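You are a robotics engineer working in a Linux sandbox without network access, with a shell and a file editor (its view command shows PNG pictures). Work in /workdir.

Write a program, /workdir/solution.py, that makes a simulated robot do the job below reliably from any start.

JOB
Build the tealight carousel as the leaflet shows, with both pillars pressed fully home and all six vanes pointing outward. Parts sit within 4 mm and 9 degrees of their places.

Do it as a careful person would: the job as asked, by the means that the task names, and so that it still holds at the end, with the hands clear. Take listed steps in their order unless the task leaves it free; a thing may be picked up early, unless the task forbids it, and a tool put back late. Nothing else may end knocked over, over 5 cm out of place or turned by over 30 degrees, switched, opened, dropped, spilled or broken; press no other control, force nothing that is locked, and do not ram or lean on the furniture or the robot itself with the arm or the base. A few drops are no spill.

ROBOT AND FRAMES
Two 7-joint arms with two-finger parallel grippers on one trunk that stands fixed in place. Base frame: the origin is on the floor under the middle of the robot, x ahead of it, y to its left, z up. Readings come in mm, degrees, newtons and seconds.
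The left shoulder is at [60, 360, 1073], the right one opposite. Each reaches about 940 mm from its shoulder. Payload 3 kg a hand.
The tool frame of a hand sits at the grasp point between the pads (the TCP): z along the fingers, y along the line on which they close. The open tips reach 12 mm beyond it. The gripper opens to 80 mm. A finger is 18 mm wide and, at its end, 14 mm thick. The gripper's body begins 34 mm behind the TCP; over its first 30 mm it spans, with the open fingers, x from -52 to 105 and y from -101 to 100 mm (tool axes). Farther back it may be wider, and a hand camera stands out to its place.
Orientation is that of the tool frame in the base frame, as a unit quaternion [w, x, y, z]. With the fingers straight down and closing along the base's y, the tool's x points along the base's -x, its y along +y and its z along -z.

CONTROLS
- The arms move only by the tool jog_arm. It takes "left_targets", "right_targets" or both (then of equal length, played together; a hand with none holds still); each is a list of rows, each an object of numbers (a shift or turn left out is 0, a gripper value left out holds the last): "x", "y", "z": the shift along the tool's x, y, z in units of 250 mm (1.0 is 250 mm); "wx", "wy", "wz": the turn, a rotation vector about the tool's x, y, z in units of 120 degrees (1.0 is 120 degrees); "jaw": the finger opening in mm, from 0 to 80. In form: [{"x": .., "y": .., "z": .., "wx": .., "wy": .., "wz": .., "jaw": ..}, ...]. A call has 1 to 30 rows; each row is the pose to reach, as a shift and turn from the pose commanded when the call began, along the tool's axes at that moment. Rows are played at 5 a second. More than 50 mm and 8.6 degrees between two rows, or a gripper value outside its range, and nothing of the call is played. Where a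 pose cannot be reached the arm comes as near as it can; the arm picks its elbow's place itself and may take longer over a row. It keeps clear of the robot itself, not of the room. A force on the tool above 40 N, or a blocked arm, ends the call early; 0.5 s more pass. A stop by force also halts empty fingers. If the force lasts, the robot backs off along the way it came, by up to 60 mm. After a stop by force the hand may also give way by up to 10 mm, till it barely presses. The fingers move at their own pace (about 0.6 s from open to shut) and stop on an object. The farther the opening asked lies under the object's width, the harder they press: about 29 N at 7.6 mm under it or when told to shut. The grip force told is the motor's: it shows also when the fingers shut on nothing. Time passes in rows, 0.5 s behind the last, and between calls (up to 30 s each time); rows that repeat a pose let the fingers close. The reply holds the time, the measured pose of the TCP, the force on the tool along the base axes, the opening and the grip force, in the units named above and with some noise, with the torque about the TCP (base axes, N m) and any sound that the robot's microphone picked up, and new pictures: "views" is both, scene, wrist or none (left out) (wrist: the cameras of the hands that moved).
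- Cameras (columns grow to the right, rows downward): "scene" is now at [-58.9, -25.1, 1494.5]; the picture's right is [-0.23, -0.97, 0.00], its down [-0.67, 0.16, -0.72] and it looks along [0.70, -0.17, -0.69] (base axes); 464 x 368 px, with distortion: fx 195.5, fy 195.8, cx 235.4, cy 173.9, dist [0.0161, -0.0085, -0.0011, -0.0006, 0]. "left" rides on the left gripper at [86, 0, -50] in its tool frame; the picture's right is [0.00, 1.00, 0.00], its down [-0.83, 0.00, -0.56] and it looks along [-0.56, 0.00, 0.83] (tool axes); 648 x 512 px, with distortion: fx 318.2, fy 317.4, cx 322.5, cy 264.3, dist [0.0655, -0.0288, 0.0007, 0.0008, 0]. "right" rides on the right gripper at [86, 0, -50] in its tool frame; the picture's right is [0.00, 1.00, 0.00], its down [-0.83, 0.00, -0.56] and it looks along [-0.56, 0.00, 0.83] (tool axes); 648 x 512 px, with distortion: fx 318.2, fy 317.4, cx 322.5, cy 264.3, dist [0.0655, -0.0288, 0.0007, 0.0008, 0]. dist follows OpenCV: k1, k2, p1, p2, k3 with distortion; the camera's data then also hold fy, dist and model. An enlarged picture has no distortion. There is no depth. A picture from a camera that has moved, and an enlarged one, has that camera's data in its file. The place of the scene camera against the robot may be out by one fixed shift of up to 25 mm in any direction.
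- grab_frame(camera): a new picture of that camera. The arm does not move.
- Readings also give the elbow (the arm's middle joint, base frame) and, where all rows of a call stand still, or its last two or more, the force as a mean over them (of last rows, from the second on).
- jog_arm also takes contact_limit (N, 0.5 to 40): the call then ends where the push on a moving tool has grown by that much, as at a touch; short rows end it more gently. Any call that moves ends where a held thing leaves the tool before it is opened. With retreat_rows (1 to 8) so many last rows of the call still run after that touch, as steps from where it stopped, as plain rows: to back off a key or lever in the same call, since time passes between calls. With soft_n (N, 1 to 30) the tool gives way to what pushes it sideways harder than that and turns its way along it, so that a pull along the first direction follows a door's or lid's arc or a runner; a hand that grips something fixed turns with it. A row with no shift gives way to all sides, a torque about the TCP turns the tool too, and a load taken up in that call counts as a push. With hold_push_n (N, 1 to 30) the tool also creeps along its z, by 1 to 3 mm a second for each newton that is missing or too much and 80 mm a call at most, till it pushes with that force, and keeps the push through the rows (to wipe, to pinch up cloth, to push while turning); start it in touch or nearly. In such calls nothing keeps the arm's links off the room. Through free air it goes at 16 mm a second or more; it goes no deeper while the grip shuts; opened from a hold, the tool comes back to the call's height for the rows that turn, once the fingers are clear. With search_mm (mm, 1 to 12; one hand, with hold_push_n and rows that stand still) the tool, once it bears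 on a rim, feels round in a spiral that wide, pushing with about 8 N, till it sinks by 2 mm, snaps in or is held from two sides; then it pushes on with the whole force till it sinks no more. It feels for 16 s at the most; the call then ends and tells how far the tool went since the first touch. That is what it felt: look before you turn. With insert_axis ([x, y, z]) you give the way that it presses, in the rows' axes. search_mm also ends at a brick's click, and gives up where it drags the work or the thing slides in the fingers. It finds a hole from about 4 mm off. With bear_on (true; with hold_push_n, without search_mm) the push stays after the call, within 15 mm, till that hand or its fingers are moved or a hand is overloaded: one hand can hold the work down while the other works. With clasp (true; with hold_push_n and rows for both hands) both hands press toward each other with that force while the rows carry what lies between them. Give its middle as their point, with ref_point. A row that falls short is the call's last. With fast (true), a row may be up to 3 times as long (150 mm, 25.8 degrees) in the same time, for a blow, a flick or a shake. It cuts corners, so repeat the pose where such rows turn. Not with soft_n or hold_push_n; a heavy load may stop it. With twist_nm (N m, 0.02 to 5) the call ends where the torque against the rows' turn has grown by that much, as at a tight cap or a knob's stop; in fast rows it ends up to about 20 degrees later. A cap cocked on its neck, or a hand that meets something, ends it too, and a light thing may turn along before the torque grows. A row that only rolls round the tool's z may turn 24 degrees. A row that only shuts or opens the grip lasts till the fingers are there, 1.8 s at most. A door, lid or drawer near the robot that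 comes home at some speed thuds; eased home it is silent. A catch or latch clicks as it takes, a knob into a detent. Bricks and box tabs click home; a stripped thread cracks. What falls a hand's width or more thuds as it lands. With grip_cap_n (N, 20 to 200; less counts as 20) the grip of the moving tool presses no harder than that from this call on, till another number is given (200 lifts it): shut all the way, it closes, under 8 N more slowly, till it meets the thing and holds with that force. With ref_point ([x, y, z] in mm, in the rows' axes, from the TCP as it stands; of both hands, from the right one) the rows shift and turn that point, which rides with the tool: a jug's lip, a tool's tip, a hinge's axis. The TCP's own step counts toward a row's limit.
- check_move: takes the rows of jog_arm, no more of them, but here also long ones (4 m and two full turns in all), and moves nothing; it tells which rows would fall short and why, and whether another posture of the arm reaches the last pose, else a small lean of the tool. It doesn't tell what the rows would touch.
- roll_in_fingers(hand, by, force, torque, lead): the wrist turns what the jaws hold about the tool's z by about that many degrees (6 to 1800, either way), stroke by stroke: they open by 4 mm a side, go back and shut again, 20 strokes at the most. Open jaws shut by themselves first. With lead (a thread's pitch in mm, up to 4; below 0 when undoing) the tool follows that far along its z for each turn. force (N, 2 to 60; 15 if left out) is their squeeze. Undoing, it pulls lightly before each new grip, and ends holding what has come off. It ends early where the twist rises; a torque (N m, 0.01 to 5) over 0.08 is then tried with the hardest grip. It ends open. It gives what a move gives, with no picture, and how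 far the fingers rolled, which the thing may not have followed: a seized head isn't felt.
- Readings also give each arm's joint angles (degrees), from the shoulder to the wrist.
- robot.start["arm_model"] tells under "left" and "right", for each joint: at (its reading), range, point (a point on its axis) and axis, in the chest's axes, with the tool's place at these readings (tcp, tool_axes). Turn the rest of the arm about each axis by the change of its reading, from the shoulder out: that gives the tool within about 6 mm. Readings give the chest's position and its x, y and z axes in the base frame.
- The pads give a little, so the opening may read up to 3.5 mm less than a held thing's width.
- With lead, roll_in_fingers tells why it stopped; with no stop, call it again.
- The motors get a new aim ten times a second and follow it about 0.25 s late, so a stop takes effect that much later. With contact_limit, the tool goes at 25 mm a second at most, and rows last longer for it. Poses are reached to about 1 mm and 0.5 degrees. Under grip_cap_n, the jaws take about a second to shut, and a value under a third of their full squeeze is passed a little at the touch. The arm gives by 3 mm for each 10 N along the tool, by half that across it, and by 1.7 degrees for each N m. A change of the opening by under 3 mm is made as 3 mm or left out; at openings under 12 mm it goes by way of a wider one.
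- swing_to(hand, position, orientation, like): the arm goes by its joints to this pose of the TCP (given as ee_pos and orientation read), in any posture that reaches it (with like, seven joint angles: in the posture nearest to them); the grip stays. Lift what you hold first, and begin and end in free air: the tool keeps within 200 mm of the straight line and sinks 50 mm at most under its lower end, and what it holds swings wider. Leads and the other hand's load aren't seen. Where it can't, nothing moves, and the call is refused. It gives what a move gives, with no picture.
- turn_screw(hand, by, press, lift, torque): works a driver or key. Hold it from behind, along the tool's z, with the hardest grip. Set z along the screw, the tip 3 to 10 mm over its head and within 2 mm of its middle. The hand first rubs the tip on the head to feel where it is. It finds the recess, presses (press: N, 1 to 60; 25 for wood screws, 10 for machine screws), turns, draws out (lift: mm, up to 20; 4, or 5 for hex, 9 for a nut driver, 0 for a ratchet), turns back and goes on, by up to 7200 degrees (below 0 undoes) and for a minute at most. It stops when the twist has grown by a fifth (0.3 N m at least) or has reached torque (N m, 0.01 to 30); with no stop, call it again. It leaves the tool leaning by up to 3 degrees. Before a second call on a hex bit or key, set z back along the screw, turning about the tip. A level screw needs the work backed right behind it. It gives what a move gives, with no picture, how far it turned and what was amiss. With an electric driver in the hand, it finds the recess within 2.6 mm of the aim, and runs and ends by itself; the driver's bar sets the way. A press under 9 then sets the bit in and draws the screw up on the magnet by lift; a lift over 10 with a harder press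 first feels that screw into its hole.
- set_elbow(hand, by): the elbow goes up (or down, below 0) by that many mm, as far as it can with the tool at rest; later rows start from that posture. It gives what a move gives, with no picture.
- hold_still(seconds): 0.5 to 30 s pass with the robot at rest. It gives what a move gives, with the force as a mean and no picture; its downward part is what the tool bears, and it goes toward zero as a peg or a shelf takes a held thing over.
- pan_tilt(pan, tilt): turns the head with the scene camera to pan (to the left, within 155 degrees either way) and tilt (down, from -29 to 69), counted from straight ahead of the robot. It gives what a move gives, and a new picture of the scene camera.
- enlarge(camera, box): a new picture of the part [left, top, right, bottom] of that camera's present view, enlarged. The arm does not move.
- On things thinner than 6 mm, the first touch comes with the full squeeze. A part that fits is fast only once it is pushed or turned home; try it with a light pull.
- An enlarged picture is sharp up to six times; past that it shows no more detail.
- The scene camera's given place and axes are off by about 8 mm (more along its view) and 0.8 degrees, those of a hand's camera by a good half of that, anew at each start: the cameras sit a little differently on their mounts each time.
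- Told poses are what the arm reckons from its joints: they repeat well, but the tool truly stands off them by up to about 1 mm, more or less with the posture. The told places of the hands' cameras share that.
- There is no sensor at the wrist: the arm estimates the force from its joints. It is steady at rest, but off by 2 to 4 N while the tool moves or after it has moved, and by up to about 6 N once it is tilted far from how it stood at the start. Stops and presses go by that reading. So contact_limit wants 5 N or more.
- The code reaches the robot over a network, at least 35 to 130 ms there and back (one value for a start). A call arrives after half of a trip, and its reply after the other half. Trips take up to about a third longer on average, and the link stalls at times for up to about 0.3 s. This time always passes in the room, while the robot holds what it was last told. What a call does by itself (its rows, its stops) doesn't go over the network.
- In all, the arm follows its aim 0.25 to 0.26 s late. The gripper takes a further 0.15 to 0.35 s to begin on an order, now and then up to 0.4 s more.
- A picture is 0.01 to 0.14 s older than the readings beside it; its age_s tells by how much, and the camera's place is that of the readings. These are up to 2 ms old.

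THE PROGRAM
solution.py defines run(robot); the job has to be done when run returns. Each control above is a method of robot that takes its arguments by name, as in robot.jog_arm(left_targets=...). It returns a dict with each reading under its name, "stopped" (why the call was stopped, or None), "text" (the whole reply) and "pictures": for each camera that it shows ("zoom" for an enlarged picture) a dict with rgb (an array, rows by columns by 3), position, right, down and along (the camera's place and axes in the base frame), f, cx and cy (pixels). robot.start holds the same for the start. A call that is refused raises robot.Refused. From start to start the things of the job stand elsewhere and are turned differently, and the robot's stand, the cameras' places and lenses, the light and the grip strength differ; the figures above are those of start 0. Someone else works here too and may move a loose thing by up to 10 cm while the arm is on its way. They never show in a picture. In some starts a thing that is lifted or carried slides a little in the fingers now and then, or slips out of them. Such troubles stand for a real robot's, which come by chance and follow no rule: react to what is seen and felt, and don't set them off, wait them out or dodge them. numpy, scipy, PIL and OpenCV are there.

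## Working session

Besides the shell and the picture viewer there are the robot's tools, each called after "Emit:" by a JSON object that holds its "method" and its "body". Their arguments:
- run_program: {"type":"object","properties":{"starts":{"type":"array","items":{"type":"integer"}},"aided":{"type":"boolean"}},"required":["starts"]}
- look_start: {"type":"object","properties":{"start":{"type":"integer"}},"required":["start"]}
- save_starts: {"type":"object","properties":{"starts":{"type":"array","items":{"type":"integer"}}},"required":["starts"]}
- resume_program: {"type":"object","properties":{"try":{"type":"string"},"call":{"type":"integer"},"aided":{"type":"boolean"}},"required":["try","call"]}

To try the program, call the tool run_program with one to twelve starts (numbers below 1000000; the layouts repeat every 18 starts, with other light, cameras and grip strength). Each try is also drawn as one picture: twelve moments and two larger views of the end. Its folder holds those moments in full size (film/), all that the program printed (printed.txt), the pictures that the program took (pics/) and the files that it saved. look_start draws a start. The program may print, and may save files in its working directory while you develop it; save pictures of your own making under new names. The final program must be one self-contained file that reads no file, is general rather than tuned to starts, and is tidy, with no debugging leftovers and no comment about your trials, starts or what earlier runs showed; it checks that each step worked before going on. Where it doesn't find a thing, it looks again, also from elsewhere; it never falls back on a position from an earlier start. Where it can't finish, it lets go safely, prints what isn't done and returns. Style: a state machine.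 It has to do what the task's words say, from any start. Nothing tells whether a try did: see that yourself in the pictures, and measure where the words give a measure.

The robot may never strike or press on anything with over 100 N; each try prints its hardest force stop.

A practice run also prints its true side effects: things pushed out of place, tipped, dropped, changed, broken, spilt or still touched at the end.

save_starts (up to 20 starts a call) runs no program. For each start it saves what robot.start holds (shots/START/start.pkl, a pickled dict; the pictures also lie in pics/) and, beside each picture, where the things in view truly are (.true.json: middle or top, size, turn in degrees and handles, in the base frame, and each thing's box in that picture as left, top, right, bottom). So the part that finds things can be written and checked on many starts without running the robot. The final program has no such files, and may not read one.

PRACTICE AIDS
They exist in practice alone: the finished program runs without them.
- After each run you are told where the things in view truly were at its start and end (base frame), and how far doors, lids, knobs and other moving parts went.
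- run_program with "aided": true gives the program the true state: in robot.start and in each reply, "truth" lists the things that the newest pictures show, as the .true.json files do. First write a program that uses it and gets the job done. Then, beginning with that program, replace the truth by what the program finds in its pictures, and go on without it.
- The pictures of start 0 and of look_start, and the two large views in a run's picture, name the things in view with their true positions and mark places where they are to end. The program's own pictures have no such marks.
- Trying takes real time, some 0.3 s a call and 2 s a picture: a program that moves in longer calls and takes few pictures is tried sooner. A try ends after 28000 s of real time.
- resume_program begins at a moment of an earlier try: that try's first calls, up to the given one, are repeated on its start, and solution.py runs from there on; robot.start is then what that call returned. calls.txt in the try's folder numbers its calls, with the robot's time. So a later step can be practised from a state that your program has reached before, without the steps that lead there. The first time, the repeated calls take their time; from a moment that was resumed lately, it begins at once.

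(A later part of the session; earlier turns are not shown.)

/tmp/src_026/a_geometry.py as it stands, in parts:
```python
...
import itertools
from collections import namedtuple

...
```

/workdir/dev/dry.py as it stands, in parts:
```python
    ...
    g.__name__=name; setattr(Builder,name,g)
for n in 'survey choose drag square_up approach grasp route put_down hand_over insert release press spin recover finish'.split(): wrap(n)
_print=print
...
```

```bash
cd /workdir && cat src/i_machine.py
```

```text
# ---------------------------------------------------------------------------------------------------------------------
# The state machine
# ---------------------------------------------------------------------------------------------------------------------

TOUCH, PRESS, DRAG_PUSH = 8.0, 30.0, 5.0
MOST_TWIST = 30.0
MOST_ASIDE, SPINDLE_PLAY = 2.3, 1.2
MOST_TRIES, MOST_SPINS, MOST_MISHAPS, MOST_STEPS = 14, 5, 25, 600
# Where an insertion is tried in turn: along and across the sight of the camera that looks on from the side.
TRIALS = [(0, 0), (0, 0), (2, 0), (-2, 0), (0, 2), (0, -2), (4, 0), (-4, 0), (0, 4), (0, -4)]
# Where the parts that spin freely are taken to turn them: height and width.
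SPIN_GRIPS = {TURNTABLE: (SPINDLE_TOP - 6, 5.6), HUB: (HUB_TOP + 27.5, 16.0)}


class Builder:
    """Each state is a method that does one step, checks it and returns the next state."""

    def __init__(self, robot):
        self.cell = Cell(robot)
        self.seats = leaflet()
        self.stock, self.planner = Stock(self.cell, self.seats), Planner(self.cell)
        self.seat = self.hand = self.plan = self.outlook = None
        self.tries, self.spins, self.mishaps, self.inspected = Counter(), Counter(), 0, False

    def run(self):
        state, steps = self.survey, 0
        while state:
            steps += 1
            try:
                state = state() if steps < MOST_STEPS and self.mishaps < MOST_MISHAPS else self.finish()
            except Exception as mishap:
                print(f"While in state '{state.__name__}': {mishap}.")
                self.mishaps += 1
                state = self.recover

    # States

    def survey(self):
        self.stock.survey()
        if not self.seats[0].part:
            raise Mishap("the base is not in sight")
        self.inspected = True
        return self.survey if any(map(self.stock.is_missing, KIT)) and self.stock.surveys % 3 else self.choose

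    def choose(self):
        """Settles on the next step of the leaflet."""
        cell = self.cell
        seat = self.seat = self.next_seat()
        if seat and not seat.part:
            self.outlook = self.planner.outlook(seat.shape, seat.pose(), seat.depth + HOVER)
        for hand in cell.hands:
            if hand.load:
                self.hand = hand
                return self.route
        if seat is None:
            return self.survey if not self.inspected else self.spin if self.spin_needed() else self.finish
        if self.spin_needed():
            return self.spin
        self.tries[seat] += 1
        return self.finish if self.tries[seat] > MOST_TRIES else self.press if seat.part else self.single_out

    def single_out(self):
        """Settles on a part for the seat, and on what has to be done first so that it can be picked up."""
        cell, planner, shape, held = self.cell, self.planner, self.seat.shape, self.outlook[0]
        parts = [part for part in cell.parts if part.shape is shape and not part.seat]
        if not parts:
            raise Mishap(f"no {shape.name} is in sight")
        pick = planner.next_pick(parts, [seat.pose() for seat in self.seats if seat.shape is shape and not seat.part], held)
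        if self.finds_clearing(cell.lying_on(pick.part)):
            return self.approach
        if pick.cost > min(costs.min() for costs in held.values()) + AWKWARD:
            self.plan = planner.drag(pick.part, held)
            if self.plan.cost < min(pick.cost, BLOCKED):
                return self.drag
        self.plan = pick
        if pick.cost >= BLOCKED and not self.finds_clearing(planner.in_the_way(pick.part, held)):
            raise Mishap(f"there is no way to get at a {shape.name}")
        return self.approach

    def approach(self):
        """Brings the open hand before the part, and looks whether that lies as it was thought to."""
        cell, pick = self.cell, self.plan
        hand, part, expected = pick.hand, pick.part, pick.part.pose @ pick.approach
        cell.set_jaws(hand, pick.opening + PLAY)
        self.go_near(hand, backed(expected), pick.posture)
        self.look_at(hand, part)
        self.hand, self.inspected = hand, False
        if length(step_between(expected, part.pose @ pick.approach)) > 6:
            return self.choose
        return self.square_up if pick.skew[2] > MOST_TWIST else self.grasp

    def square_up(self):
        """Turns a part that lies too much askew for a grasp, by half shutting the fingers around it."""
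        cell, pick = self.cell, self.plan
        cell.slide_freely(pick.hand, backed(pick.part.pose @ pick.approach, 2.0), 5.0, contact_limit=TOUCH)
        cell.set_jaws(pick.hand, span(pick.width, pick.skew[0], 5.0))
        self.open_and_leave(pick.hand)
        cell.parts.remove(pick.part)
        return self.survey

    def drag(self):
        """Pulls a flat part out of a corner."""
        cell, (_, touch, pull) = self.cell, self.plan
        hand, part = touch.hand, touch.part
        cell.set_jaws(hand, 0)
        self.go_near(hand, backed(part.pose @ touch.approach), touch.posture)
        self.look_at(hand, part)
        cell.slide_freely(hand, raised(part.pose @ touch.approach, 3.0), 5.0, contact_limit=TOUCH)
        cell.press_down(hand, DRAG_PUSH, np.zeros(3), 8)
        cell.press_down(hand, DRAG_PUSH, pull, 25)
        cell.slide(hand, raised(hand.tool, DRAG_LIFT), 5.0)
        cell.slide(hand, backed(hand.tool, BACK_OFF - DRAG_LIFT))
        cell.parts.remove(part)
        return self.survey

    def grasp(self):
        cell, pick, hand, part = self.cell, self.plan, self.hand, self.plan.part
        self.planner.failures.append(part.pose @ pick.approach)
        self.close_on(hand, part, pick.approach, pick.width)
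        part.pose = hand.tool @ inverse(pick.grip)
        hand.take(part)
        cell.slide_freely(hand, raised(hand.tool), 8.0)
        roll, _, twist = pick.skew
        if not self.sees(hand, part, np.add(IN_FINGERS, (twist / 20, roll / 20, 0, roll / 4, 0, twist / 4))):
            cell.slide(hand, raised(hand.tool, -LIFT), 4.0, contact_limit=TOUCH)
            self.let_go(hand)
            raise Mishap(f"the {part.shape.name} didn't lie in the fingers as it should")
        self.planner.failures.pop()
        return self.route

    def route(self):
        """Chooses for the load between its seat, a stop on the table and the other hand."""
        planner, hand, seat = self.planner, self.hand, self.seat
        shape, other = hand.load.shape, self.cell.other(hand)
        if seat is None or seat.shape is not shape or seat.part:
            options = [(planner.stop(hand, np.zeros(len(shape.usual))), self.put_down)]
        else:
            held, lying = self.outlook
            spins = GRASPS[shape].spins
            needs_spin = (shape in SPIN_GRIPS) * (heading(spins).round() % (360 / max(shape.symmetry, 1)) != 0)
            options = [(planner.seating(hand, seat.pose() @ spins, 3.0 * needs_spin, seat.depth + HOVER), self.insert)]
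            if STOP_COST + lying.min(initial=np.inf) < options[0][0].cost:
                options.append((planner.stop(hand, lying), self.put_down))
            if SWAP_COST + held[other].min() < min(plan.cost for plan, _ in options):
                options.append((planner.swap(hand, held), self.hand_over))
        self.plan, state = min(options, key=lambda option: option[0].cost)
        if self.plan.cost >= BLOCKED:
            raise Mishap(f"there is no way on for the {shape.name}")
        return state

    def put_down(self):
        hand, move, part, grip = self.hand, self.plan, self.hand.load, self.hand.grip
        self.go_near(hand, raised(move.pose) @ grip, move.posture)
        if self.sees_load(hand) and length(step_between(grip, hand.grip)) > 12:
            return self.choose
        self.cell.slide(hand, raised(move.pose, -1.5) @ hand.grip, 4.0, contact_limit=TOUCH)
        self.let_go(hand)
        part.pose = move.pose
        return self.choose

    def hand_over(self):
        cell, swap, giver, part = self.cell, self.plan, self.hand, self.hand.load
        taker = cell.other(giver)
        cell.set_jaws(taker, swap.width + PLAY)
        cell.travel(giver, swap.giver)
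        cell.travel(taker, swap.taker)
        self.stock.register(taker, part)
        if not self.sees(taker, part, (2, 2, 2, 2, 6, 2), giver):
            raise Mishap(f"the {part.shape.name} can't be made out between the hands")
        self.close_on(taker, part, swap.grip, swap.width)
        giver.drop()
        taker.take(part)
        self.hand = taker
        self.open_and_leave(giver)
        self.sees(taker, part, IN_FINGERS)
        cell.park(giver)
        return self.route

    def insert(self):
        """Lines the load up over each gate of its seat and lowers it through, feeling for anything in the way."""
        cell, hand, seat, move = self.cell, self.hand, self.seat, self.plan
        spin = inverse(seat.pose()) @ move.pose

        def tool_at(height, offset=(0, 0, 0)):
            return shift(offset) @ seat.pose(height) @ spin @ hand.grip

        def line_up(gate, offset):
            for _ in range(3):
                cell.slide_freely(hand, tool_at(gate + NEAR, offset), 5.0, contact_limit=2 * TOUCH)
                self.measure_seat(hand.load, gate)
                error = step_between(tool_at(gate + NEAR, offset) @ inverse(hand.grip), hand.load.pose)
                if length(error * (1, 1, 0, 0.4, 0.4, 0.2)) < 0.7:
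                    break

        def passes(gate, goal, offset):
            line_up(gate, offset)
            if goal > 0:
                cell.slide(hand, tool_at(gate - 8, offset), 2.0, contact_limit=TOUCH)
            if goal < 0 or seat.misfit(hand.load.pose)[1] < gate - 6:
                cell.slide(hand, tool_at(goal, offset), 2.0, contact_limit=TOUCH * (2 if seat.shape is PILLAR else 1))
            return seat.misfit(hand.load.pose)[1] < max(goal, 0) + seat.drop

        hover = tool_at(seat.depth + HOVER)
        # From straight above, the beam hides its pins from the hand's own camera.
        self.go_near(hand, shift(-50 * X) @ hover @ shift(35 * X) if seat.shape is BEAM else hover, move.posture)
        self.stock.register(hand)
        if seat.shape is BEAM:
            self.stock.measure({guide.part: BUILT_IN[guide.shape] for guide in seat.guides}, [hand], seat.sights())
            cell.slide_freely(hand, tool_at(seat.depth + HOVER), contact_limit=2 * TOUCH)
        self.post_observer(hand, move.posture)
        self.measure_seat(hand.load, seat.depth + HOVER / 2)
        if length(step_between(hand.tool, tool_at(seat.depth + HOVER))) > 18:
            raise Mishap(f"the {seat.shape.name} or its place has moved")
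        sight = unit((origin(seat.pose()) - origin(cell.other(hand).camera)) * (1, 1, 0))
        offsets = np.array(TRIALS) @ (sight, np.cross(Z, sight))
        for gate, goal in zip(seat.gates, [gate + NEAR for gate in seat.gates[1:]] + [-0.8]):
            if not any(passes(gate, goal, offset) for offset in offsets):
                cell.slide(hand, tool_at(seat.depth + HOVER))
                raise Mishap(f"the {seat.shape.name} won't go in")
        return self.release

    def release(self):
        cell, hand, seat, part = self.cell, self.hand, self.seat, self.hand.load
        self.let_go(hand)
        if part.shape is not PILLAR:
            part.pose = raised(part.pose, -seat.misfit(part.pose)[1]) @ about(Y, VANE_DROOP * (part.shape is VANE))
        self.measure_seat(part, 0.0)
        if not seat.holds(part):
            raise Mishap(f"the {seat.shape.name} doesn't sit right")
        seat.fill(part)
        return self.choose

    def press(self):
        """Presses the pillar home with a fingertip on its pin."""
        cell, seat = self.cell, self.seat
        pick = self.planner.poke(seat.part, (PILLAR_HEIGHT + PIN_HEIGHT) * Z)
        if pick.cost >= BLOCKED:
            raise Mishap("there is no way to get at the top of the pillar")
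        hand = self.hand = pick.hand
        cell.set_jaws(hand, 0)
        self.go_near(hand, backed(seat.part.pose @ pick.approach), pick.posture)
        self.stock.register(hand)
        cell.slide_freely(hand, backed(seat.part.pose @ pick.approach, 3.0), 8.0, contact_limit=TOUCH)
        cell.press_down(hand, PRESS, np.zeros(3), 20)
        seat.part.pose = seat.pose(np.clip(seat.misfit(hand.tool @ inverse(pick.grip))[1], 0, seat.depth))
        cell.slide(hand, backed(hand.tool))
        self.post_observer(hand, hand.posture)
        self.measure_seat(seat.part, 0.0)
        seat.pressed = seat.misfit(seat.part.pose)[1] < 0.8
        self.inspected = False
        return self.choose

    def spin(self):
        """Turns the turntable or the hub on its axis, and takes up the play by which the hub leans aside."""
        cell, (seat, degrees) = self.cell, self.spin_needed()
        part, aside = seat.part, self.aside(seat)
        self.spins[seat] += 1
        degrees, pick = min(((way, self.planner.spin(part, *SPIN_GRIPS[part.shape], way))
                             for way in {degrees, degrees - 360 * np.sign(degrees) * (abs(degrees) > 120)}),
                            key=lambda option: option[1].cost)
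        if pick.cost >= BLOCKED:
            raise Mishap(f"there is no way to turn the {part.shape.name}")
        hand = self.hand = pick.hand
        cell.set_jaws(hand, pick.width + PLAY)
        self.go_near(hand, backed(part.pose @ pick.grip), pick.posture)
        self.stock.register(hand)
        points = around(carry(part.pose, HUB_TOP * Z)[0], 50)
        self.stock.measure({part: BUILT_IN[part.shape]}, [hand], np.vstack([points, origin(part.pose @ pick.grip)]))
        self.close_on(hand, part, pick.grip, pick.width)
        turned = part.pose @ about(Z, np.linspace(0, degrees, int(abs(degrees) / 7) + 3))
        if cell.jog(hand, turned @ inverse(part.pose) @ hand.tool):
            raise Mishap(f"the {part.shape.name} won't turn")
        part.move_to(turned[-1])
        if length(aside) > MOST_ASIDE / 2:
            cell.slide(hand, shift(-aside - SPINDLE_PLAY * unit(aside)) @ hand.tool, 1.0, contact_limit=TOUCH)
            part.move_to(shift(-aside) @ part.pose)
        self.open_and_leave(hand)
        self.stock.measure({part: BUILT_IN[part.shape]}, [hand], points)
        self.inspected = False
        return self.choose

    def recover(self):
        """Gets the hands out of whatever they were in the middle of."""
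        cell = self.cell
        for hand in cell.hands:
            if not hand.load and cell.gap(hand) < PLAY / 2 + 2:
                self.open_and_leave(hand)
        for hand in cell.hands * 4:
            if cell.gap(hand) < PLAY / 2:
                cell.slide(hand, raised(hand.tool, 20.0), 5.0, contact_limit=2 * TOUCH)
        for hand in cell.hands:
            if hand.load and not self.sees_load(hand) and self.finds_stop(hand):
                return self.put_down
        return self.survey

    def finish(self):
        for hand in self.cell.hands:
            try:
                if hand.load and self.finds_stop(hand):
                    self.put_down()
                self.cell.park(hand)
            except Exception as mishap:
                print(f"While clearing the hands: {mishap}.")
        missing = [seat.shape.name for seat in self.seats if not seat.done]
        print("Not in place: " + ", ".join(missing) + "." if missing else "The carousel is built.")

    # What the states share

    def next_seat(self):
        """An open seat of the leaflet's first unfinished step.

        Of the trees' seats it is the nearer one, of the vanes' the one that least overhangs the way to the loose vanes.
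        """
        seats = [seat for seat in self.seats if not seat.done]
        seats = [seat for seat in seats if seat.shape is seats[0].shape]
        spots = [part.centre - 60 * X for part in self.cell.at_rest() if part.shape is VANE and not part.seat]

        def drawback(seat):
            if seat.shape is VANE:
                return sum(np.exp(-length((carry(seat.pose(), 80 * X)[0] - spot)[:2]) / 60) for spot in spots)
            return seat.pose()[0, 3] if seat.shape is TREE else 0

        return min(seats, key=drawback, default=None)

    def spin_needed(self):
        """The seat whose part has to be turned before the next step, and by how much.

        A tree's hole has to face the robot. Before the hub goes on and at the end, the leaflet's picture counts.
        """
        shape = self.seat.shape if self.seat else None
        if shape in (TREE, HUB, None):
            seat = self.seat.parent if shape else self.seats[-1].parent
            degrees = heading(inverse(seat.part.pose) @ seat.pose()) + np.arange(0, 360, 90 if shape is TREE else 360 / seat.shape.symmetry)
            degrees = (degrees + 180) % 360 - 180
            costs = (seat.part.pose @ about(Z, degrees) @ self.seat.place)[:, 0, 3] if shape is TREE else np.abs(degrees)
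            amiss = abs(degrees[costs.argmin()]) > (15 if shape is TREE else 3) or length(self.aside(seat)) > MOST_ASIDE
            if amiss and self.spins[seat] < MOST_SPINS:
                return seat, degrees[costs.argmin()]
        return None

    def aside(self, seat):
        """How far the hub, if it is the seat's part, is off the axis of the base."""
        return (seat.part.centre - self.seats[0].part.centre) * (1, 1, 0) * (seat.shape is HUB)

    def finds_clearing(self, parts):
        """Plans to take one of the parts out of the way, and tells whether that can be done."""
        for pick in map(self.planner.clearing, parts):
            if pick.cost < BLOCKED:
                self.plan = pick
                return True
        return False

    def finds_stop(self, hand):
        """Plans to put the hand's load down anywhere on the table, and tells whether that can be done."""
        self.hand, self.plan = hand, self.planner.stop(hand, np.zeros(len(hand.load.shape.usual)))
        return self.plan.cost < BLOCKED

    def go_near(self, hand, tool, posture):
        """Brings the tool to a pose near the one that it has in the posture."""
        self.cell.travel(hand, hand.arm.solve(tool[None], posture[None])[0][0], posture)

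    def close_on(self, hand, part, approach, width):
        self.cell.slide_freely(hand, part.pose @ approach, 5.0, contact_limit=TOUCH)
        self.cell.set_jaws(hand, 0)
        if not width - 4.5 < hand.opening < width + 3:
            raise Mishap(f"the {hand.name} fingers stand at {hand.opening:.1f} mm, not on the {part.shape.name}")

    def let_go(self, hand):
        hand.drop()
        self.open_and_leave(hand)

    def open_and_leave(self, hand):
        self.cell.set_jaws(hand, min(hand.opening + PLAY, 80))
        self.cell.slide(hand, backed(hand.tool), 8.0)

    def look_at(self, hand, part):
        if not self.sees(hand, part, RESTING):
            self.cell.parts.remove(part)
            raise Mishap(f"the {part.shape.name} is not where it was")

    def sees(self, hand, part, slack, *helpers):
        """Measures the part, and tells whether the pictures bear its pose out."""
        support = self.stock.measure({part: slack}, [hand, *helpers], around(part.centre, part.shape.radius + 12))
        return support[part] > SEEN

    def sees_load(self, hand):
        return any(self.sees(hand, hand.load, slack) for slack in (IN_FINGERS, ASKEW_IN_FINGERS))

    def post_observer(self, hand, posture):
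        """Brings the other hand's camera to where it sees the seat from the side."""
        seat, observer = self.seat, self.cell.other(hand)
        leaving = hand.arm.solve(backed(hand.arm.forward(posture))[None], posture[None])[0][0]
        vantages = self.planner.vantage(observer, seat.sights(), seat.part, [posture, leaving])
        if not any(self.cell.try_travel(observer, vantage) for vantage in vantages):
            raise Mishap(f"the {observer.name} camera can't get a view")
        self.stock.register(observer)

    def measure_seat(self, part, height):
        """Measures the part against what bears it, with both cameras."""
        seat, hand = self.seat, self.hand
        loose = {guide.part: BUILT_IN[guide.shape] for guide in seat.guides}
        loose[part], reach = (IN_FINGERS, 3.0) if hand.load else (LET_GO, 5.0)
        points = np.vstack([around(origin(seat.pose(height)), 45), seat.sights(), carry(part.pose, part.shape.corners)])
        bearer, before = seat.guides[0].part, seat.guides[0].part.pose
        support = self.stock.measure(loose, [hand, self.cell.other(hand)], points, reach)
        self.stock.keep_in_place(bearer, before, loose)
        if support.pop(part) < 0.42:
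            raise Mishap(f"the {part.shape.name} is not where it should be")
        if max(support.values()) < 0.42:
            raise Mishap(f"the place for the {part.shape.name} is not where it was")


def run(robot):
    Builder(robot).run()
```

```bash
cd /workdir && sed -i 's/^from collections import namedtuple/from collections import Counter, namedtuple/' src/a_geometry.py && sed -i "s/'survey choose drag square_up/'survey choose single_out drag square_up/" dev/dry.py && cat src/g_planner.py
```

```text
# ---------------------------------------------------------------------------------------------------------------------
# Planning: grasps, and the way of a part from where it lies to its seat
# ---------------------------------------------------------------------------------------------------------------------

PLAY, BACK_OFF, LIFT, DRAG_LIFT = 12.0, 55.0, 40.0, 15.0
STOP_COST, SWAP_COST, AWKWARD, BLOCKED = 2.5, 3.5, 10.0, 100.0


class Grasps:
    """The ways to hold a shape: tool poses in its frame, each of which stands for its copies turned by the spins.

    The rests are the poses in which the shape can be put down without rolling off or toppling.
    """

    def __init__(self, shape, spins, *fans):
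        poses, widths, costs = (np.concatenate(column) for column in zip(*fans))
        hands = hand_solids(poses, widths + 2)
        beyond_pads = [1, 2, *range(4, len(hands.halves))]
        hands = Solids(hands.poses[:, beyond_pads], hands.halves[beyond_pads], hands.roundings[beyond_pads])
        fits = clearances(hands, shape.solids).min(1) > 2
        self.shape, self.spins, self.rests = shape, spins, [] if shape is TURNTABLE else shape.usual
        self.poses, self.widths, self.costs = poses[fits], widths[fits], costs[fits]

    def every(self, spins):
        return (spins @ self.poses[:, None]).reshape(-1, 4, 4)

    def beside(self, grip, width, spins):
        """The cost of each grasp in each spin for a second hand, while the first holds the shape by the grip."""
        tools = self.every(spins)
        costs = np.full(len(tools), np.inf)
        apart = angle(tools[:, :3, 2], grip[:3, 2])
        keep = apart > 65
        hands = hand_solids(tools[keep], np.repeat(self.widths, len(spins))[keep] + PLAY)
        gaps = clearances(hands, hand_solids(grip, width + PLAY), 20.0)
        costs[keep] = crowding(gaps - 4, 0) + np.square((apart[keep] - 115) / 60)
        return costs.reshape(len(self.poses), -1)

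    def swaps(self):
        spins = self.spins[::max(1, len(self.spins) // 8)]
        return np.array([self.beside(grip, width, spins).min(1) for grip, width in zip(self.poses, self.widths)])

    def tables(self):
        """For each rest and grasp, the cost of holding the shape while it lies so on an empty table."""
        table = Solids(shift([(0, 0, -50.0)]), np.array([[999, 999, 50.0]]), np.zeros(1))
        costs = np.zeros((len(self.rests), len(self.poses)))
        for row, rest in zip(costs, self.rests):
            tools = rest @ self.every(self.spins)
            gaps = clearances(hand_solids(tools, np.repeat(self.widths, len(self.spins)) + PLAY), table)
            lean = angle(tools[:, :3, 2], -Z)
            row[:] = np.where(lean < 50, crowding(gaps, 1.5) + lean / 90, np.inf).reshape(len(row), -1).min(1)
        return costs


def fan(point, closing, ahead, width, pitches, cost=0.0, depth=3.5):
    """Grasps with the pads' point at this depth on the given point, pitched about the line on which they close."""
    upright = frame(np.cross(closing, ahead), closing, ahead, point)
    poses = (upright @ about(Y, np.array(pitches, float)) @ shift(-depth * Z))[:, None] @ about(Z, np.array([0, 180.0]))
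    poses = poses.reshape(-1, 4, 4)
    return poses, np.full(len(poses), float(width)), np.full(len(poses), cost)


def round_fan(height, width, pitches, cost=0.0, depth=3.5):
    return fan(height * Z, Y, -Z, width, pitches, cost, depth)


def stem_fan(x, up, pitches, cost):
    return fan((x, 0, 6.4 + up), Y, -up * Z, 6.5, pitches, cost, 6.5)


ALL_ROUND = about(Z, np.arange(0, 360, 15.0))
GRASPS = {grasps.shape: grasps for grasps in (
    Grasps(TEALIGHT, ALL_ROUND,
           round_fan(12, 38, (0, 10, 20, 30), 0.2, 8), round_fan(13.5, 38, (20, 30, 40), 0.5, 8),
           round_fan(8.5, 38, range(0, 46, 15), 0, 6), round_fan(6, 38, range(75, 181, 15), 0.3, 7)),
    Grasps(TURNTABLE, ALL_ROUND,
           round_fan(192, 5.6, range(0, 91, 15)), round_fan(150, 5.6, range(45, 121, 25), 0.3),
           round_fan(100, 14, range(45, 121, 25), 0.3)),
    Grasps(TREE, ALL_ROUND,
           round_fan(34, 21, range(0, 91, 10), 0, 7), round_fan(18.5, 26.8, range(30, 121, 15), 0.1, 6)),
    Grasps(PILLAR, ALL_ROUND,
           round_fan(124, 19, range(0, 91, 15)), round_fan(95, 16, range(45, 121, 25), 0.4),
           round_fan(45, 16, range(60, 121, 30), 0.6)),
    Grasps(BEAM, np.concatenate([about(Z, np.array([0, 180.0])) @ flip for flip in (HERE, shift(BEAM_TOP * Z) @ about(X, 180.0))]),
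           fan((37, 0, 7.5), Y, -Z, 21.6, range(-20, 21, 10), 0, 7.5), fan((30, 0, 7.5), Y, -Z, 21.6, (-10, 0, 10), 0.1, 7.5),
           fan((45, 0, 7.5), Y, -Z, 21.6, (-10, 0, 10), 0.2, 7.5), fan((37, 2, 5), Z, -Y, 10, (-20, 0, 20), 0.3, 6),
           fan((-37, 2, 5), Z, -Y, 10, (-20, 0, 20), 0.3, 6)),
    Grasps(FINIAL, ALL_ROUND, round_fan(9.5, 18, range(0, 46, 10), 0, 6), round_fan(8.5, 18, range(55, 136, 20), 0.2, 7.5)),
    Grasps(HUB, ALL_ROUND, round_fan(26, 16, range(0, 41, 10), 0, 5), round_fan(9, 58, range(0, 181, 20), 0.5, 6)),
    Grasps(VANE, HERE[None],
           stem_fan(4, 1, range(-45, 46, 15), 0.15), stem_fan(9, 1, range(-45, 46, 15), 0.05),
           stem_fan(13.5, 1, range(-30, 31, 15), 0), stem_fan(13, -1, range(-30, 31, 15), 0.2),
           *(fan((18, 0.5 * side, 6.4), Z, -side * Y, 12.8, range(-45, 46, 15), 0.1, 7.5) for side in (1, -1)),
           *(fan(carry(BLADE, (x, 0, 0))[0], BLADE[:3, 2], -X, 1.8, pitches, 0.5)
             for x, pitches in ((72, range(-90, 91, 15)), (56, (-90, -75, -60, 60, 75, 90))))))}

# Points within the flat parts, over which a fingertip can bear on them.
DRAG_SPOTS = {TEALIGHT: circle(9, 7, corners=8), HUB: circle(16, 8, corners=8),
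              BEAM: [(x, 0, 5) for x in (-30, -15, 15, 30)], VANE: [(x, 0, 6.25) for x in (42, 50, 60, 70)]}


def crowding(gaps, least):
    """A cost for small gaps; a gap under the least one blocks the way."""
    lack = np.maximum(least - gaps, 0).sum(-1)
    return np.maximum(np.exp(-np.maximum(gaps, least) / 2.5) - 0.04, 0).sum(-1) + 2 * lack + BLOCKED * (lack > 0)


class Pick(namedtuple("Pick", "cost hand part approach grip width opening posture")):
    """The tool's poses in the part's frame as the fingers come round it and once they are shut."""

    @property
    def skew(self):
        """The roll, the pitch and the twist by which the part turns into line."""
        return np.abs(rotvec(inverse(self.grip) @ self.approach))


Move = namedtuple("Move", "cost pose posture")
Swap = namedtuple("Swap", "cost grip width giver taker")
Drag = namedtuple("Drag", "cost touch pull")


def no_pick(part):
    return Pick(np.inf, None, part, *[None] * 5)


def backed(tools, by=BACK_OFF):
    return tools @ shift(np.multiply.outer(by, -Z))


def about_pads(rotvecs):
    return shift(7 * Z) @ turn(rotvecs) @ shift(-7 * Z)


def raised(poses, by=LIFT):
    return shift(np.multiply.outer(by, Z)) @ poses


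def span(widths, rolls, twists):
    """The opening that goes round a thing of this width which lies askew between the pads."""
    rolls, twists = np.radians(np.abs(rolls)), np.radians(np.abs(twists))
    return np.minimum((widths + PLAY + 18 * np.sin(twists) + 22 * np.sin(rolls)) / np.cos(twists), 80) - PLAY


def fingertips_on(points, turns):
    """Tool poses, turned like this, in which the shut fingers touch the points with their lowest spot."""
    tips = carry(turns, [(side * x, y, z) for x, z in PAD_EDGE for side in (-1, 1) for y in (-9, 9)])
    weights = np.exp(tips[..., 2:].min(1, keepdims=True) - tips[..., 2:])
    return shift(points - (weights * tips).sum(1) / weights.sum(1)) @ turns


class Planner:
    def __init__(self, cell):
        self.cell, self.failures, self.last_costs = cell, [], {}

    def worth_a_try(self, hand, tools):
        palm = carry(tools, list(itertools.product((-20, 20), (-101, 101), (-34, -200))))
        return hand.arm.may_reach(tools) & (palm[..., 2].min(1) > self.cell.top - 20)

    def reach(self, hand, tools, widths, but=(), lift=LIFT):
        """The cost of working at each tool pose, with its ways in and out, and the arm's postures there."""
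        postures, usable = np.zeros((len(tools), 7)), self.worth_a_try(hand, tools)
        if usable.any():
            postures[usable], usable[usable.copy()] = hand.arm.solve(tools[usable])
        costs = np.where(usable, 0.6 * hand.arm.strain(postures), np.inf)
        bodies = self.cell.at_rest(*but)
        others = joined([body.solids for body in bodies])
        least = np.repeat([-2.5 if self.cell.may_be_brushed(body) else 1.0 for body in bodies],
                          [len(body.shape.lumps) for body in bodies])
        gaps = np.full((len(tools), len(least)), 99.0)
        ways = [(tools, PLAY, 0), (backed(tools, 18), PLAY, 0), (backed(tools, BACK_OFF), PLAY, 3),
                (raised(tools, lift / 2), PLAY, 0), (raised(tools, lift), PLAY, 1), (tools, 0, -1.5)]
        for i, (way, play, margin) in enumerate(ways):
            k = np.flatnonzero(np.isfinite(costs))
            if len(k):
                movers = hand_solids(way[k], widths[k] + play)
                if i % 2 == 0:
                    moved, reached = hand.arm.solve(way[k], postures[k], 6 if i else 0)
                    costs[k[~reached]] = np.inf
                    movers = joined([movers, hand.arm.solids(moved)])
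                gaps[k] = np.minimum(gaps[k], clearances(movers, others, 12.0) - margin)
                costs[(gaps < least - 15).any(1)] = np.inf
        return costs + crowding(gaps, least), postures

    def follow(self, hand, postures, way, opening, part):
        """The cost of going on from each posture through its tool poses of the way, in touch with the part."""
        others, costs = joined([body.solids for body in self.cell.at_rest(part)]), 0
        for tools in way:
            postures, reached = hand.arm.solve(tools, postures)
            gaps = clearances(hand.solids(postures, opening), others)
            costs += np.where(reached & (gaps.min(1) > 0.5), hand.arm.strain(postures) + crowding(gaps, 0), np.inf)
        return costs / len(way)

    def seat_costs(self, hand, goals, grips, widths, lift):
        """For each grip and goal pose of the part, the cost of setting it there and the arm's posture."""
        tools = (goals @ grips[:, None]).reshape(-1, 4, 4)
        costs, postures = self.reach(hand, tools, np.repeat(widths, len(goals)), lift=lift)
        costs += np.where(widths < 3, 6, 0).repeat(len(goals)) + angle(tools[:, :3, 2], -Z) / 90
        return costs.reshape(len(grips), -1), postures.reshape(len(grips), -1, 7)

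    def outlook(self, shape, goal, lift):
        """For each hand and grasp, the cost of the rest of the way to the goal; and the same for each rest on the table."""
        grasps, cell = GRASPS[shape], self.cell
        direct = {hand: self.seat_costs(hand, goal @ grasps.spins, grasps.poses, grasps.widths, lift)[0].min(1)
                  for hand in cell.hands}
        held, tables = dict(direct), grasps.tables
        for _ in range(4):
            lying = (tables + grasps.costs + np.minimum(*held.values())).min(1, initial=np.inf)
            for hand in cell.hands:
                held[hand] = np.min([direct[hand], STOP_COST + (tables + lying[:, None]).min(0, initial=np.inf),
                                     SWAP_COST + (grasps.swaps + grasps.costs + held[cell.other(hand)]).min(1)], 0)
        return held, lying

    def pick(self, hand, part, onward):
        """The best way for the hand to pick the part up, given the cost of the onward way with each grasp.

        In a tight spot the grasp is varied by a spin about the part's axis, a pitch and a lesser depth, and the hand
        may come with a roll and a twist against it, for the part turns into line as the fingers shut.
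        """
        grasps = GRASPS[part.shape]
        plain, racked = grasps.every(grasps.spins), self.cell.stands_in_hole(part)
        is_round = grasps.spins is ALL_ROUND
        most_roll = 14 if racked else 40 if part.shape is TREE else 22
        limits = np.array([8 * is_round, 7, 3, most_roll, 0 if racked or is_round else 62])

        def rated(index, variations, count, chance=1.0):
            spin, pitch, less, roll, twist = variations.T
            grips = backed(about(Z, spin) @ plain[index] @ about_pads(np.outer(pitch, Y)), np.abs(less))
            approaches = grips @ about_pads(np.outer(roll, X) + np.outer(twist, Z))
            tools, kind = part.pose @ approaches, index // len(grasps.spins)
            costs = (grasps.costs + onward)[kind] + np.square(variations / (99, 30, 2.2, 8 if racked else 14, 20)).sum(1)
            costs += angle(tools[:, :3, 2], -Z) / 90
            for failed in self.failures:
                costs += 3 * np.exp(-np.square(step_between(failed, tools) / 25).sum(1))
            k = np.flatnonzero((costs < BLOCKED) & self.worth_a_try(hand, tools))
            k = k[np.argsort(costs[k] + RANDOM.exponential(chance, len(k)))[:count]]
            openings = span(grasps.widths[kind], roll, twist)
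            for by in (0, 12) if variations.any() else ():
                k = k[clearances(hand_solids(backed(approaches[k], by), openings[k] + PLAY), part.shape.solids).min(1) > 1]
            reaching, postures = self.reach(hand, tools[k], openings[k], [part])
            return [(Pick(costs[i] + cost, hand, part, approaches[i], grips[i], grasps.widths[kind[i]], openings[i], posture),
                     index[i], variations[i]) for i, cost, posture in zip(k, reaching, postures) if cost < np.inf]

        picks = rated(np.arange(len(plain)), np.zeros((len(plain), 5)), 500)
        for margin, chance in ((1.5, 1.0), (AWKWARD, 30.0)):
            if min((pick.cost for pick, _, _ in picks), default=np.inf) < onward.min() + margin:
                break
            variations = RANDOM.uniform(-1, 1, (9000, 5)) * limits
            picks += rated(RANDOM.integers(len(plain), size=len(variations)), variations, 1200, chance)
            for size in (0.5, 0.35, 0.25, 0.15) if picks else ():
                picks = sorted(picks, key=lambda entry: entry[0].cost)[:30]
                index, variations = (np.repeat([entry[i] for entry in picks], 10, 0) for i in (1, 2))
                picks += rated(index, np.clip(variations + RANDOM.normal(size=variations.shape) * size * limits,
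                                              -limits, limits), 300)
        return min((pick for pick, _, _ in picks), key=lambda pick: pick.cost, default=no_pick(part))

    def best_pick(self, part, held):
        best = no_pick(part)
        for hand in sorted(held, key=lambda hand: held[hand].min()):
            if held[hand].min() + 1 < best.cost:
                best = min(best, self.pick(hand, part, held[hand]), key=lambda pick: pick.cost)
        return best

    def clearing(self, part):
        """The best way to pick the part up just to put it down elsewhere."""
        tables = GRASPS[part.shape].tables
        return self.best_pick(part, dict.fromkeys(self.cell.hands, tables.min(0, initial=3.0 if len(tables) else BLOCKED)))

    def in_the_way(self, part, held):
        """The loose parts without which this one could be picked up."""
        cell, now = self.cell, self.cell.parts
        cell.parts = [body for body in now if body is part or body.seat]
        pick, cell.parts = self.best_pick(part, held), now
        if pick.cost >= BLOCKED:
            return []
        hands = hand_solids(backed(part.pose @ pick.approach, np.array([0, 18, BACK_OFF])), pick.opening + PLAY)
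        return [body for body in now if body is not part and not body.seat and clearances(hands, body.solids).min() < 2]

    def next_pick(self, parts, goals, held):
        """The pick of that part which it would be worst to leave till the others have gone to their goals."""
        cell, later = self.cell, {}
        for part in parts if len(parts) > 1 else ():
            key = (part, *origin(part.pose).round(-1))
            if key not in self.last_costs:
                now, cell.parts = cell.parts, [body for body in cell.parts if body is part or body not in parts]
                cell.parts += [Body(part.shape, goal) for goal in goals]
                self.last_costs[key] = min(self.best_pick(part, held).cost, BLOCKED)
                cell.parts = now
            later[part] = self.last_costs[key]
        picks = []
        for part in sorted(parts, key=lambda part: -later.get(part, 0)):
            picks.append((self.best_pick(part, held), later.get(part, 0)))
            if picks[-1][0].cost < min(picks[-1][1] + 1, BLOCKED):
                break
        return min(picks, key=lambda entry: (entry[0].cost >= BLOCKED, entry[0].cost - entry[1]))[0]

    def seating(self, hand, goals, penalties, lift):
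        """The best of the goal poses for the hand's load."""
        costs, postures = self.seat_costs(hand, goals, hand.grip[None], np.array([hand.opening]), lift)
        best = (costs[0] + penalties).argmin()
        return Move(costs[0, best] + penalties[best], goals[best], postures[0, best])

    def stop(self, hand, lying, count=1500):
        """The best place to put the hand's load down on the table, within both arms' reach."""
        cell, rests = self.cell, GRASPS[hand.load.shape].rests
        if not rests:
            return Move(np.inf, None, None)
        which = RANDOM.integers(len(rests), size=count)
        spots = RANDOM.uniform((-205, -320, 0), (0, 110, 0), (count, 3)) + origin(cell.fixtures[0].pose)
        poses = shift(spots) @ about(Z, RANDOM.uniform(0, 360, count)) @ np.array(rests)[which]
        gaps, costs = self.room(hand.load, poses)
        costs = np.where(gaps > 8, STOP_COST + lying[which] + costs, np.inf)
        k = np.argsort(costs)[:400]
        tools = raised(poses[k], 3.0) @ hand.grip
        reaching, postures = self.reach(hand, tools, np.full(len(k), hand.opening))
        costs = costs[k] + reaching + angle(tools[:, :3, 2], -Z) / 90
        return Move(costs.min(), poses[k[costs.argmin()]], postures[costs.argmin()])

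    def room(self, part, poses):
        """For each pose of the part on the table, its gap to other things and a cost for being hard to get at there."""
        cell = self.cell
        others = joined([body.solids for body in cell.at_rest(part) if body.shape is not BENCH])
        gaps = clearances(part.shape.solids.at(poses), others, 90.0)
        tall = origin(others.poses)[:, 2] > cell.top + 45
        too_far = np.maximum(length(origin(poses) - cell.right.arm.points[0]) - 760, 0)
        return gaps.min(1), np.exp(-gaps / np.where(tall, 40, 15)).sum(1) + too_far / 25

    def touches(self, hand, part, count=1500):
        """Tool poses with the fingertips on the top of a flat part, their costs and the arm's postures."""
        spots = carry(part.pose, DRAG_SPOTS[part.shape])
        for spot in spots:
            drops = [enter for _, _, enter, leave in lumps_on_rays(spot + 50 * Z, spot[None], [part]) if enter < leave]
            spot[2] += 50 * (1 - np.min(drops))
        spins = about(Z, RANDOM.uniform(0, 360, (2, 4 * count)))
        turns = spins[0] @ about(Y, RANDOM.uniform(0, 55, 4 * count)) @ spins[1] @ DOWNWARD
        found = [np.zeros((0, 4, 4)), np.zeros(0), np.zeros((0, 7))]
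        for size in (8, 5, 3, 0):
            tools = fingertips_on(spots[RANDOM.integers(len(spots), size=len(turns))], turns)
            tools = tools[self.worth_a_try(hand, tools)][:count]
            if not len(tools):
                break
            costs, postures = self.reach(hand, raised(tools, 5.0), np.full(len(tools), -PLAY))
            found = [np.concatenate(pair) for pair in zip(found, (tools, costs + angle(tools[:, :3, 2], -Z) / 30, postures))]
            turns = np.repeat(found[0][np.argsort(found[1])[:30]], 10, 0)
            turns = turn(rotvec(turn(RANDOM.normal(size=(len(turns), 3)) * size) @ turns))
        return found

    def drag(self, part, held):
        """The best way to pull a flat part, with the fingertips on its top, to where it is easier to pick up."""
        cell, start, best = self.cell, part.pose, Drag(np.inf, None, None)
        if part.shape not in DRAG_SPOTS or cell.stands_in_hole(part):
            return best
        # A vane's blade lies aslant, and is apt to skid from under the fingertips.
        toll = STOP_COST + AWKWARD * (part.shape is VANE)
        pulls = about(Z, RANDOM.uniform(0, 360, 900))[:, :3, 0] * (40 + 180 * RANDOM.uniform(0, 1, (900, 1)) ** 2)
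        gaps, costs = zip(*(self.room(part, shift(share * pulls) @ start) for share in np.linspace(0, 1, 9)))
        on_table = part.centre[0] + pulls[:, 0] > cell.fixtures[0].pose[0, 3] - 205
        free = on_table & (np.min(gaps, 0) > min(gaps[0][0], 6) - 1)
        free = free if free.any() else on_table & (np.min(gaps, 0) > min(gaps[0][0], 1) - 1)
        pulls = pulls[free][np.argsort(costs[-1][free] + RANDOM.exponential(2.0, free.sum()))][:20]
        for hand in cell.hands:
            tools, reaching, postures = self.touches(hand, part)
            k = np.argsort(reaching)[:min(100, (reaching < BLOCKED).sum())]
            for pull in pulls if len(k) else ():
                way = [shift(share * pull) @ tools[k] for share in np.linspace(0, 1, 9)]
                way += [raised(way[-1], DRAG_LIFT), backed(raised(way[-1], DRAG_LIFT), BACK_OFF - DRAG_LIFT)]
                costs = toll + reaching[k] + self.follow(hand, postures[k], way, 0, part) + length(pull) / 150
                if costs.min() < best.cost:
                    i, part.pose = k[costs.argmin()], shift(pull) @ start
                    cost, part.pose = costs.min() + self.best_pick(part, held).cost, start
                    touch = inverse(start) @ tools[i]
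                    best = min(best, Drag(cost, Pick(cost, hand, part, touch, touch, 0, 0, postures[i]), pull),
                               key=lambda drag: drag.cost)
        return best

    def swap(self, giver, held, count=2500):
        """The best way to pass the giver's load to the other hand."""
        cell, grasps = self.cell, GRASPS[giver.load.shape]
        taker = cell.other(giver)
        costs = (grasps.beside(giver.grip, giver.opening, grasps.spins) + (grasps.costs + held[taker])[:, None]).ravel()
        grips, widths = grasps.every(grasps.spins), np.repeat(grasps.widths, len(grasps.spins))
        tools = Rotation.random(4 * count, RANDOM).as_matrix()
        tools = tools[(tools[:, 2, 2] < 0.3) & (tools[:, 1, 2] * giver.side < 0)][:count]
        spots = RANDOM.uniform((-185, -110, 130), (-70, 90, 290), (len(tools), 3)) + origin(cell.fixtures[0].pose)
        tools, turns = shift(spots), tools
        tools[:, :3, :3] = turns
        postures, reached = giver.arm.solve(tools)
        strains = giver.arm.strain(postures) + (spots[:, 2] - cell.top) / 300
        k = np.flatnonzero(reached & (strains < 2.2))
        others = joined([body.solids for body in cell.at_rest()])
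        k = k[clearances(giver.solids(postures[k]), others, 25.0).min(1) >= 25]
        tools, postures, strains = tools[k], postures[k], strains[k]
        best = Swap(np.inf, *[None] * 4)
        for i in np.argsort(costs)[:12]:
            if SWAP_COST + costs[i] < best.cost:
                goals = tools @ inverse(giver.grip) @ grips[i]
                taking, reached = taker.arm.solve(goals)
                reached &= goals[:, 1, 2] * taker.side < 0
                totals = np.where(reached, 0.6 * (strains + taker.arm.strain(taking)), np.inf)
                k = np.argsort(totals)[:40]
                waiting, reached = taker.arm.solve(backed(goals[k]), taking[k])
                leaving, left = giver.arm.solve(backed(tools[k]), postures[k])
                movers = joined([taker.solids(at, widths[i] + PLAY) for at in (taking[k], waiting)]
                                + [giver.solids(leaving, giver.opening + PLAY)])
                gaps = np.min([clearances(movers, others, 25.0).min(1),
                               clearances(taker.arm.solids(taking[k]), giver.solids(postures[k]), 25.0).min(1),
                               clearances(giver.arm.solids(postures[k]), taker.solids(taking[k]), 25.0).min(1)], 0)
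                totals = np.where(reached & left & (gaps >= 25), SWAP_COST + costs[i] + totals[k], np.inf)
                j = totals.argmin()
                best = min(best, Swap(totals[j], grips[i], widths[i], postures[k[j]], waiting[j]), key=lambda s: s.cost)
        return best

    def spin(self, part, height, width, degrees):
        """The best way to take the part by its axis, from above at this height, and to turn it by the degrees."""
        pitches = np.repeat([0, -12, 12, -24, 24.0], len(ALL_ROUND))
        grips, picks = np.tile(ALL_ROUND, (5, 1, 1)) @ shift(height * Z) @ DOWNWARD @ about_pads(np.outer(pitches, Y)), []
        way = [part.pose @ about(Z, so_far) @ grips for so_far in np.linspace(0, degrees, 9)]
        for hand in self.cell.hands:
            costs, postures = self.reach(hand, way[0], np.full(len(grips), width), [part])
            costs += self.follow(hand, postures, way + [backed(way[-1])], width + PLAY, part) + np.square(pitches / 20)
            best = costs.argmin()
            picks.append(Pick(costs[best], hand, part, grips[best], grips[best], width, width, postures[best]))
        return min(picks, key=lambda pick: pick.cost)

    def poke(self, part, point):
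        """The best way to set one tip of the shut fingers on this point of the part, from above."""
        pitches = RANDOM.choice([0, -8, 8, -16, 16, -24, 24], 400)
        turns = about(Z, RANDOM.uniform(0, 360, 400)) @ DOWNWARD @ about(Y, pitches)
        grips, picks = fingertips_on(point, turns) @ shift(-4.5 * Y), []
        for hand in self.cell.hands:
            costs, postures = self.reach(hand, part.pose @ grips, np.full(len(grips), -PLAY), [part])
            costs += np.square(pitches / 12)
            best = costs.argmin()
            picks.append(Pick(costs[best], hand, part, grips[best], grips[best], 0, 0, postures[best]))
        return min(picks, key=lambda pick: pick.cost)

    def vantage(self, hand, points, subject, keep_clear, distance=190.0, count=4000):
        """Postures from which the hand's camera sees the points from low down, crosswise to the other hand's camera.

        The subject doesn't count as hiding them. The other arm must be free to take the postures to keep clear.
        """
        cell, other, centre = self.cell, self.cell.other(hand), points.mean(0)
        distances = distance * RANDOM.uniform(1, 2.3, count)
        sights = about(Z, RANDOM.uniform(-150, 150, count)) @ about(Y, RANDOM.uniform(12, 80, count))
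        rolls = RANDOM.uniform(-40, 40, count) + RANDOM.choice([0, 0, 180], count)
        cameras = (shift(centre) @ sights @ frame(Y, Z, X) @ shift(np.outer(-distances, Z)) @ about(Z, rolls)
                   @ about(X, RANDOM.uniform(-18, 0, count)))
        tools = cameras @ inverse(hand.mount)
        tools = tools[hand.arm.may_reach(tools) & ((tools[:, 1, 3] - centre[1]) * hand.side > 50)]
        postures, reached = hand.arm.solve(tools)
        postures = np.concatenate([hand.posture[None], postures[reached]])
        hands = [other.solids(posture) for posture in (other.posture, *keep_clear)]
        others = joined([body.solids for body in cell.at_rest()] + hands)
        usable = clearances(hand.solids(postures), others, 30.0).min(1) >= 30
        usable[0] = clearances(hand.solids(postures[:1]), joined(hands), 30.0).min() >= 25
        postures, stays = postures[usable], np.flatnonzero(usable) == 0
        cameras = hand.arm.forward(postures) @ hand.mount
        eyes = origin(cameras)
        costs = length(eyes - centre) / 250 + 0.3 * hand.arm.strain(postures) - 0.3 * stays
        costs += 1.5 * np.square(unit(eyes - centre) @ np.array([unit((origin(other.camera) - centre) * (1, 1, 0)), Z]).T).sum(1)
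        screens = cell.at_rest(subject) + other.bodies()
        for point in points:
            local = carry(inverse(cameras), point)[:, 0]
            away = local[:, :2] / np.maximum(local[:, 2:], 1)
            outside = (np.abs(away[:, 0]) > 0.85) | (away[:, 1] < -0.7) | (away[:, 1] > 0.35)
            hidden = np.zeros(len(eyes), bool)
            for _, _, enter, leave in lumps_on_rays(point, eyes, screens):
                hidden |= (enter < 1) & (leave > np.maximum(enter, 0.03))
            costs += np.where(outside, 6, 4 * hidden) / len(points)
        return postures[np.argsort(costs)[:3]]
```

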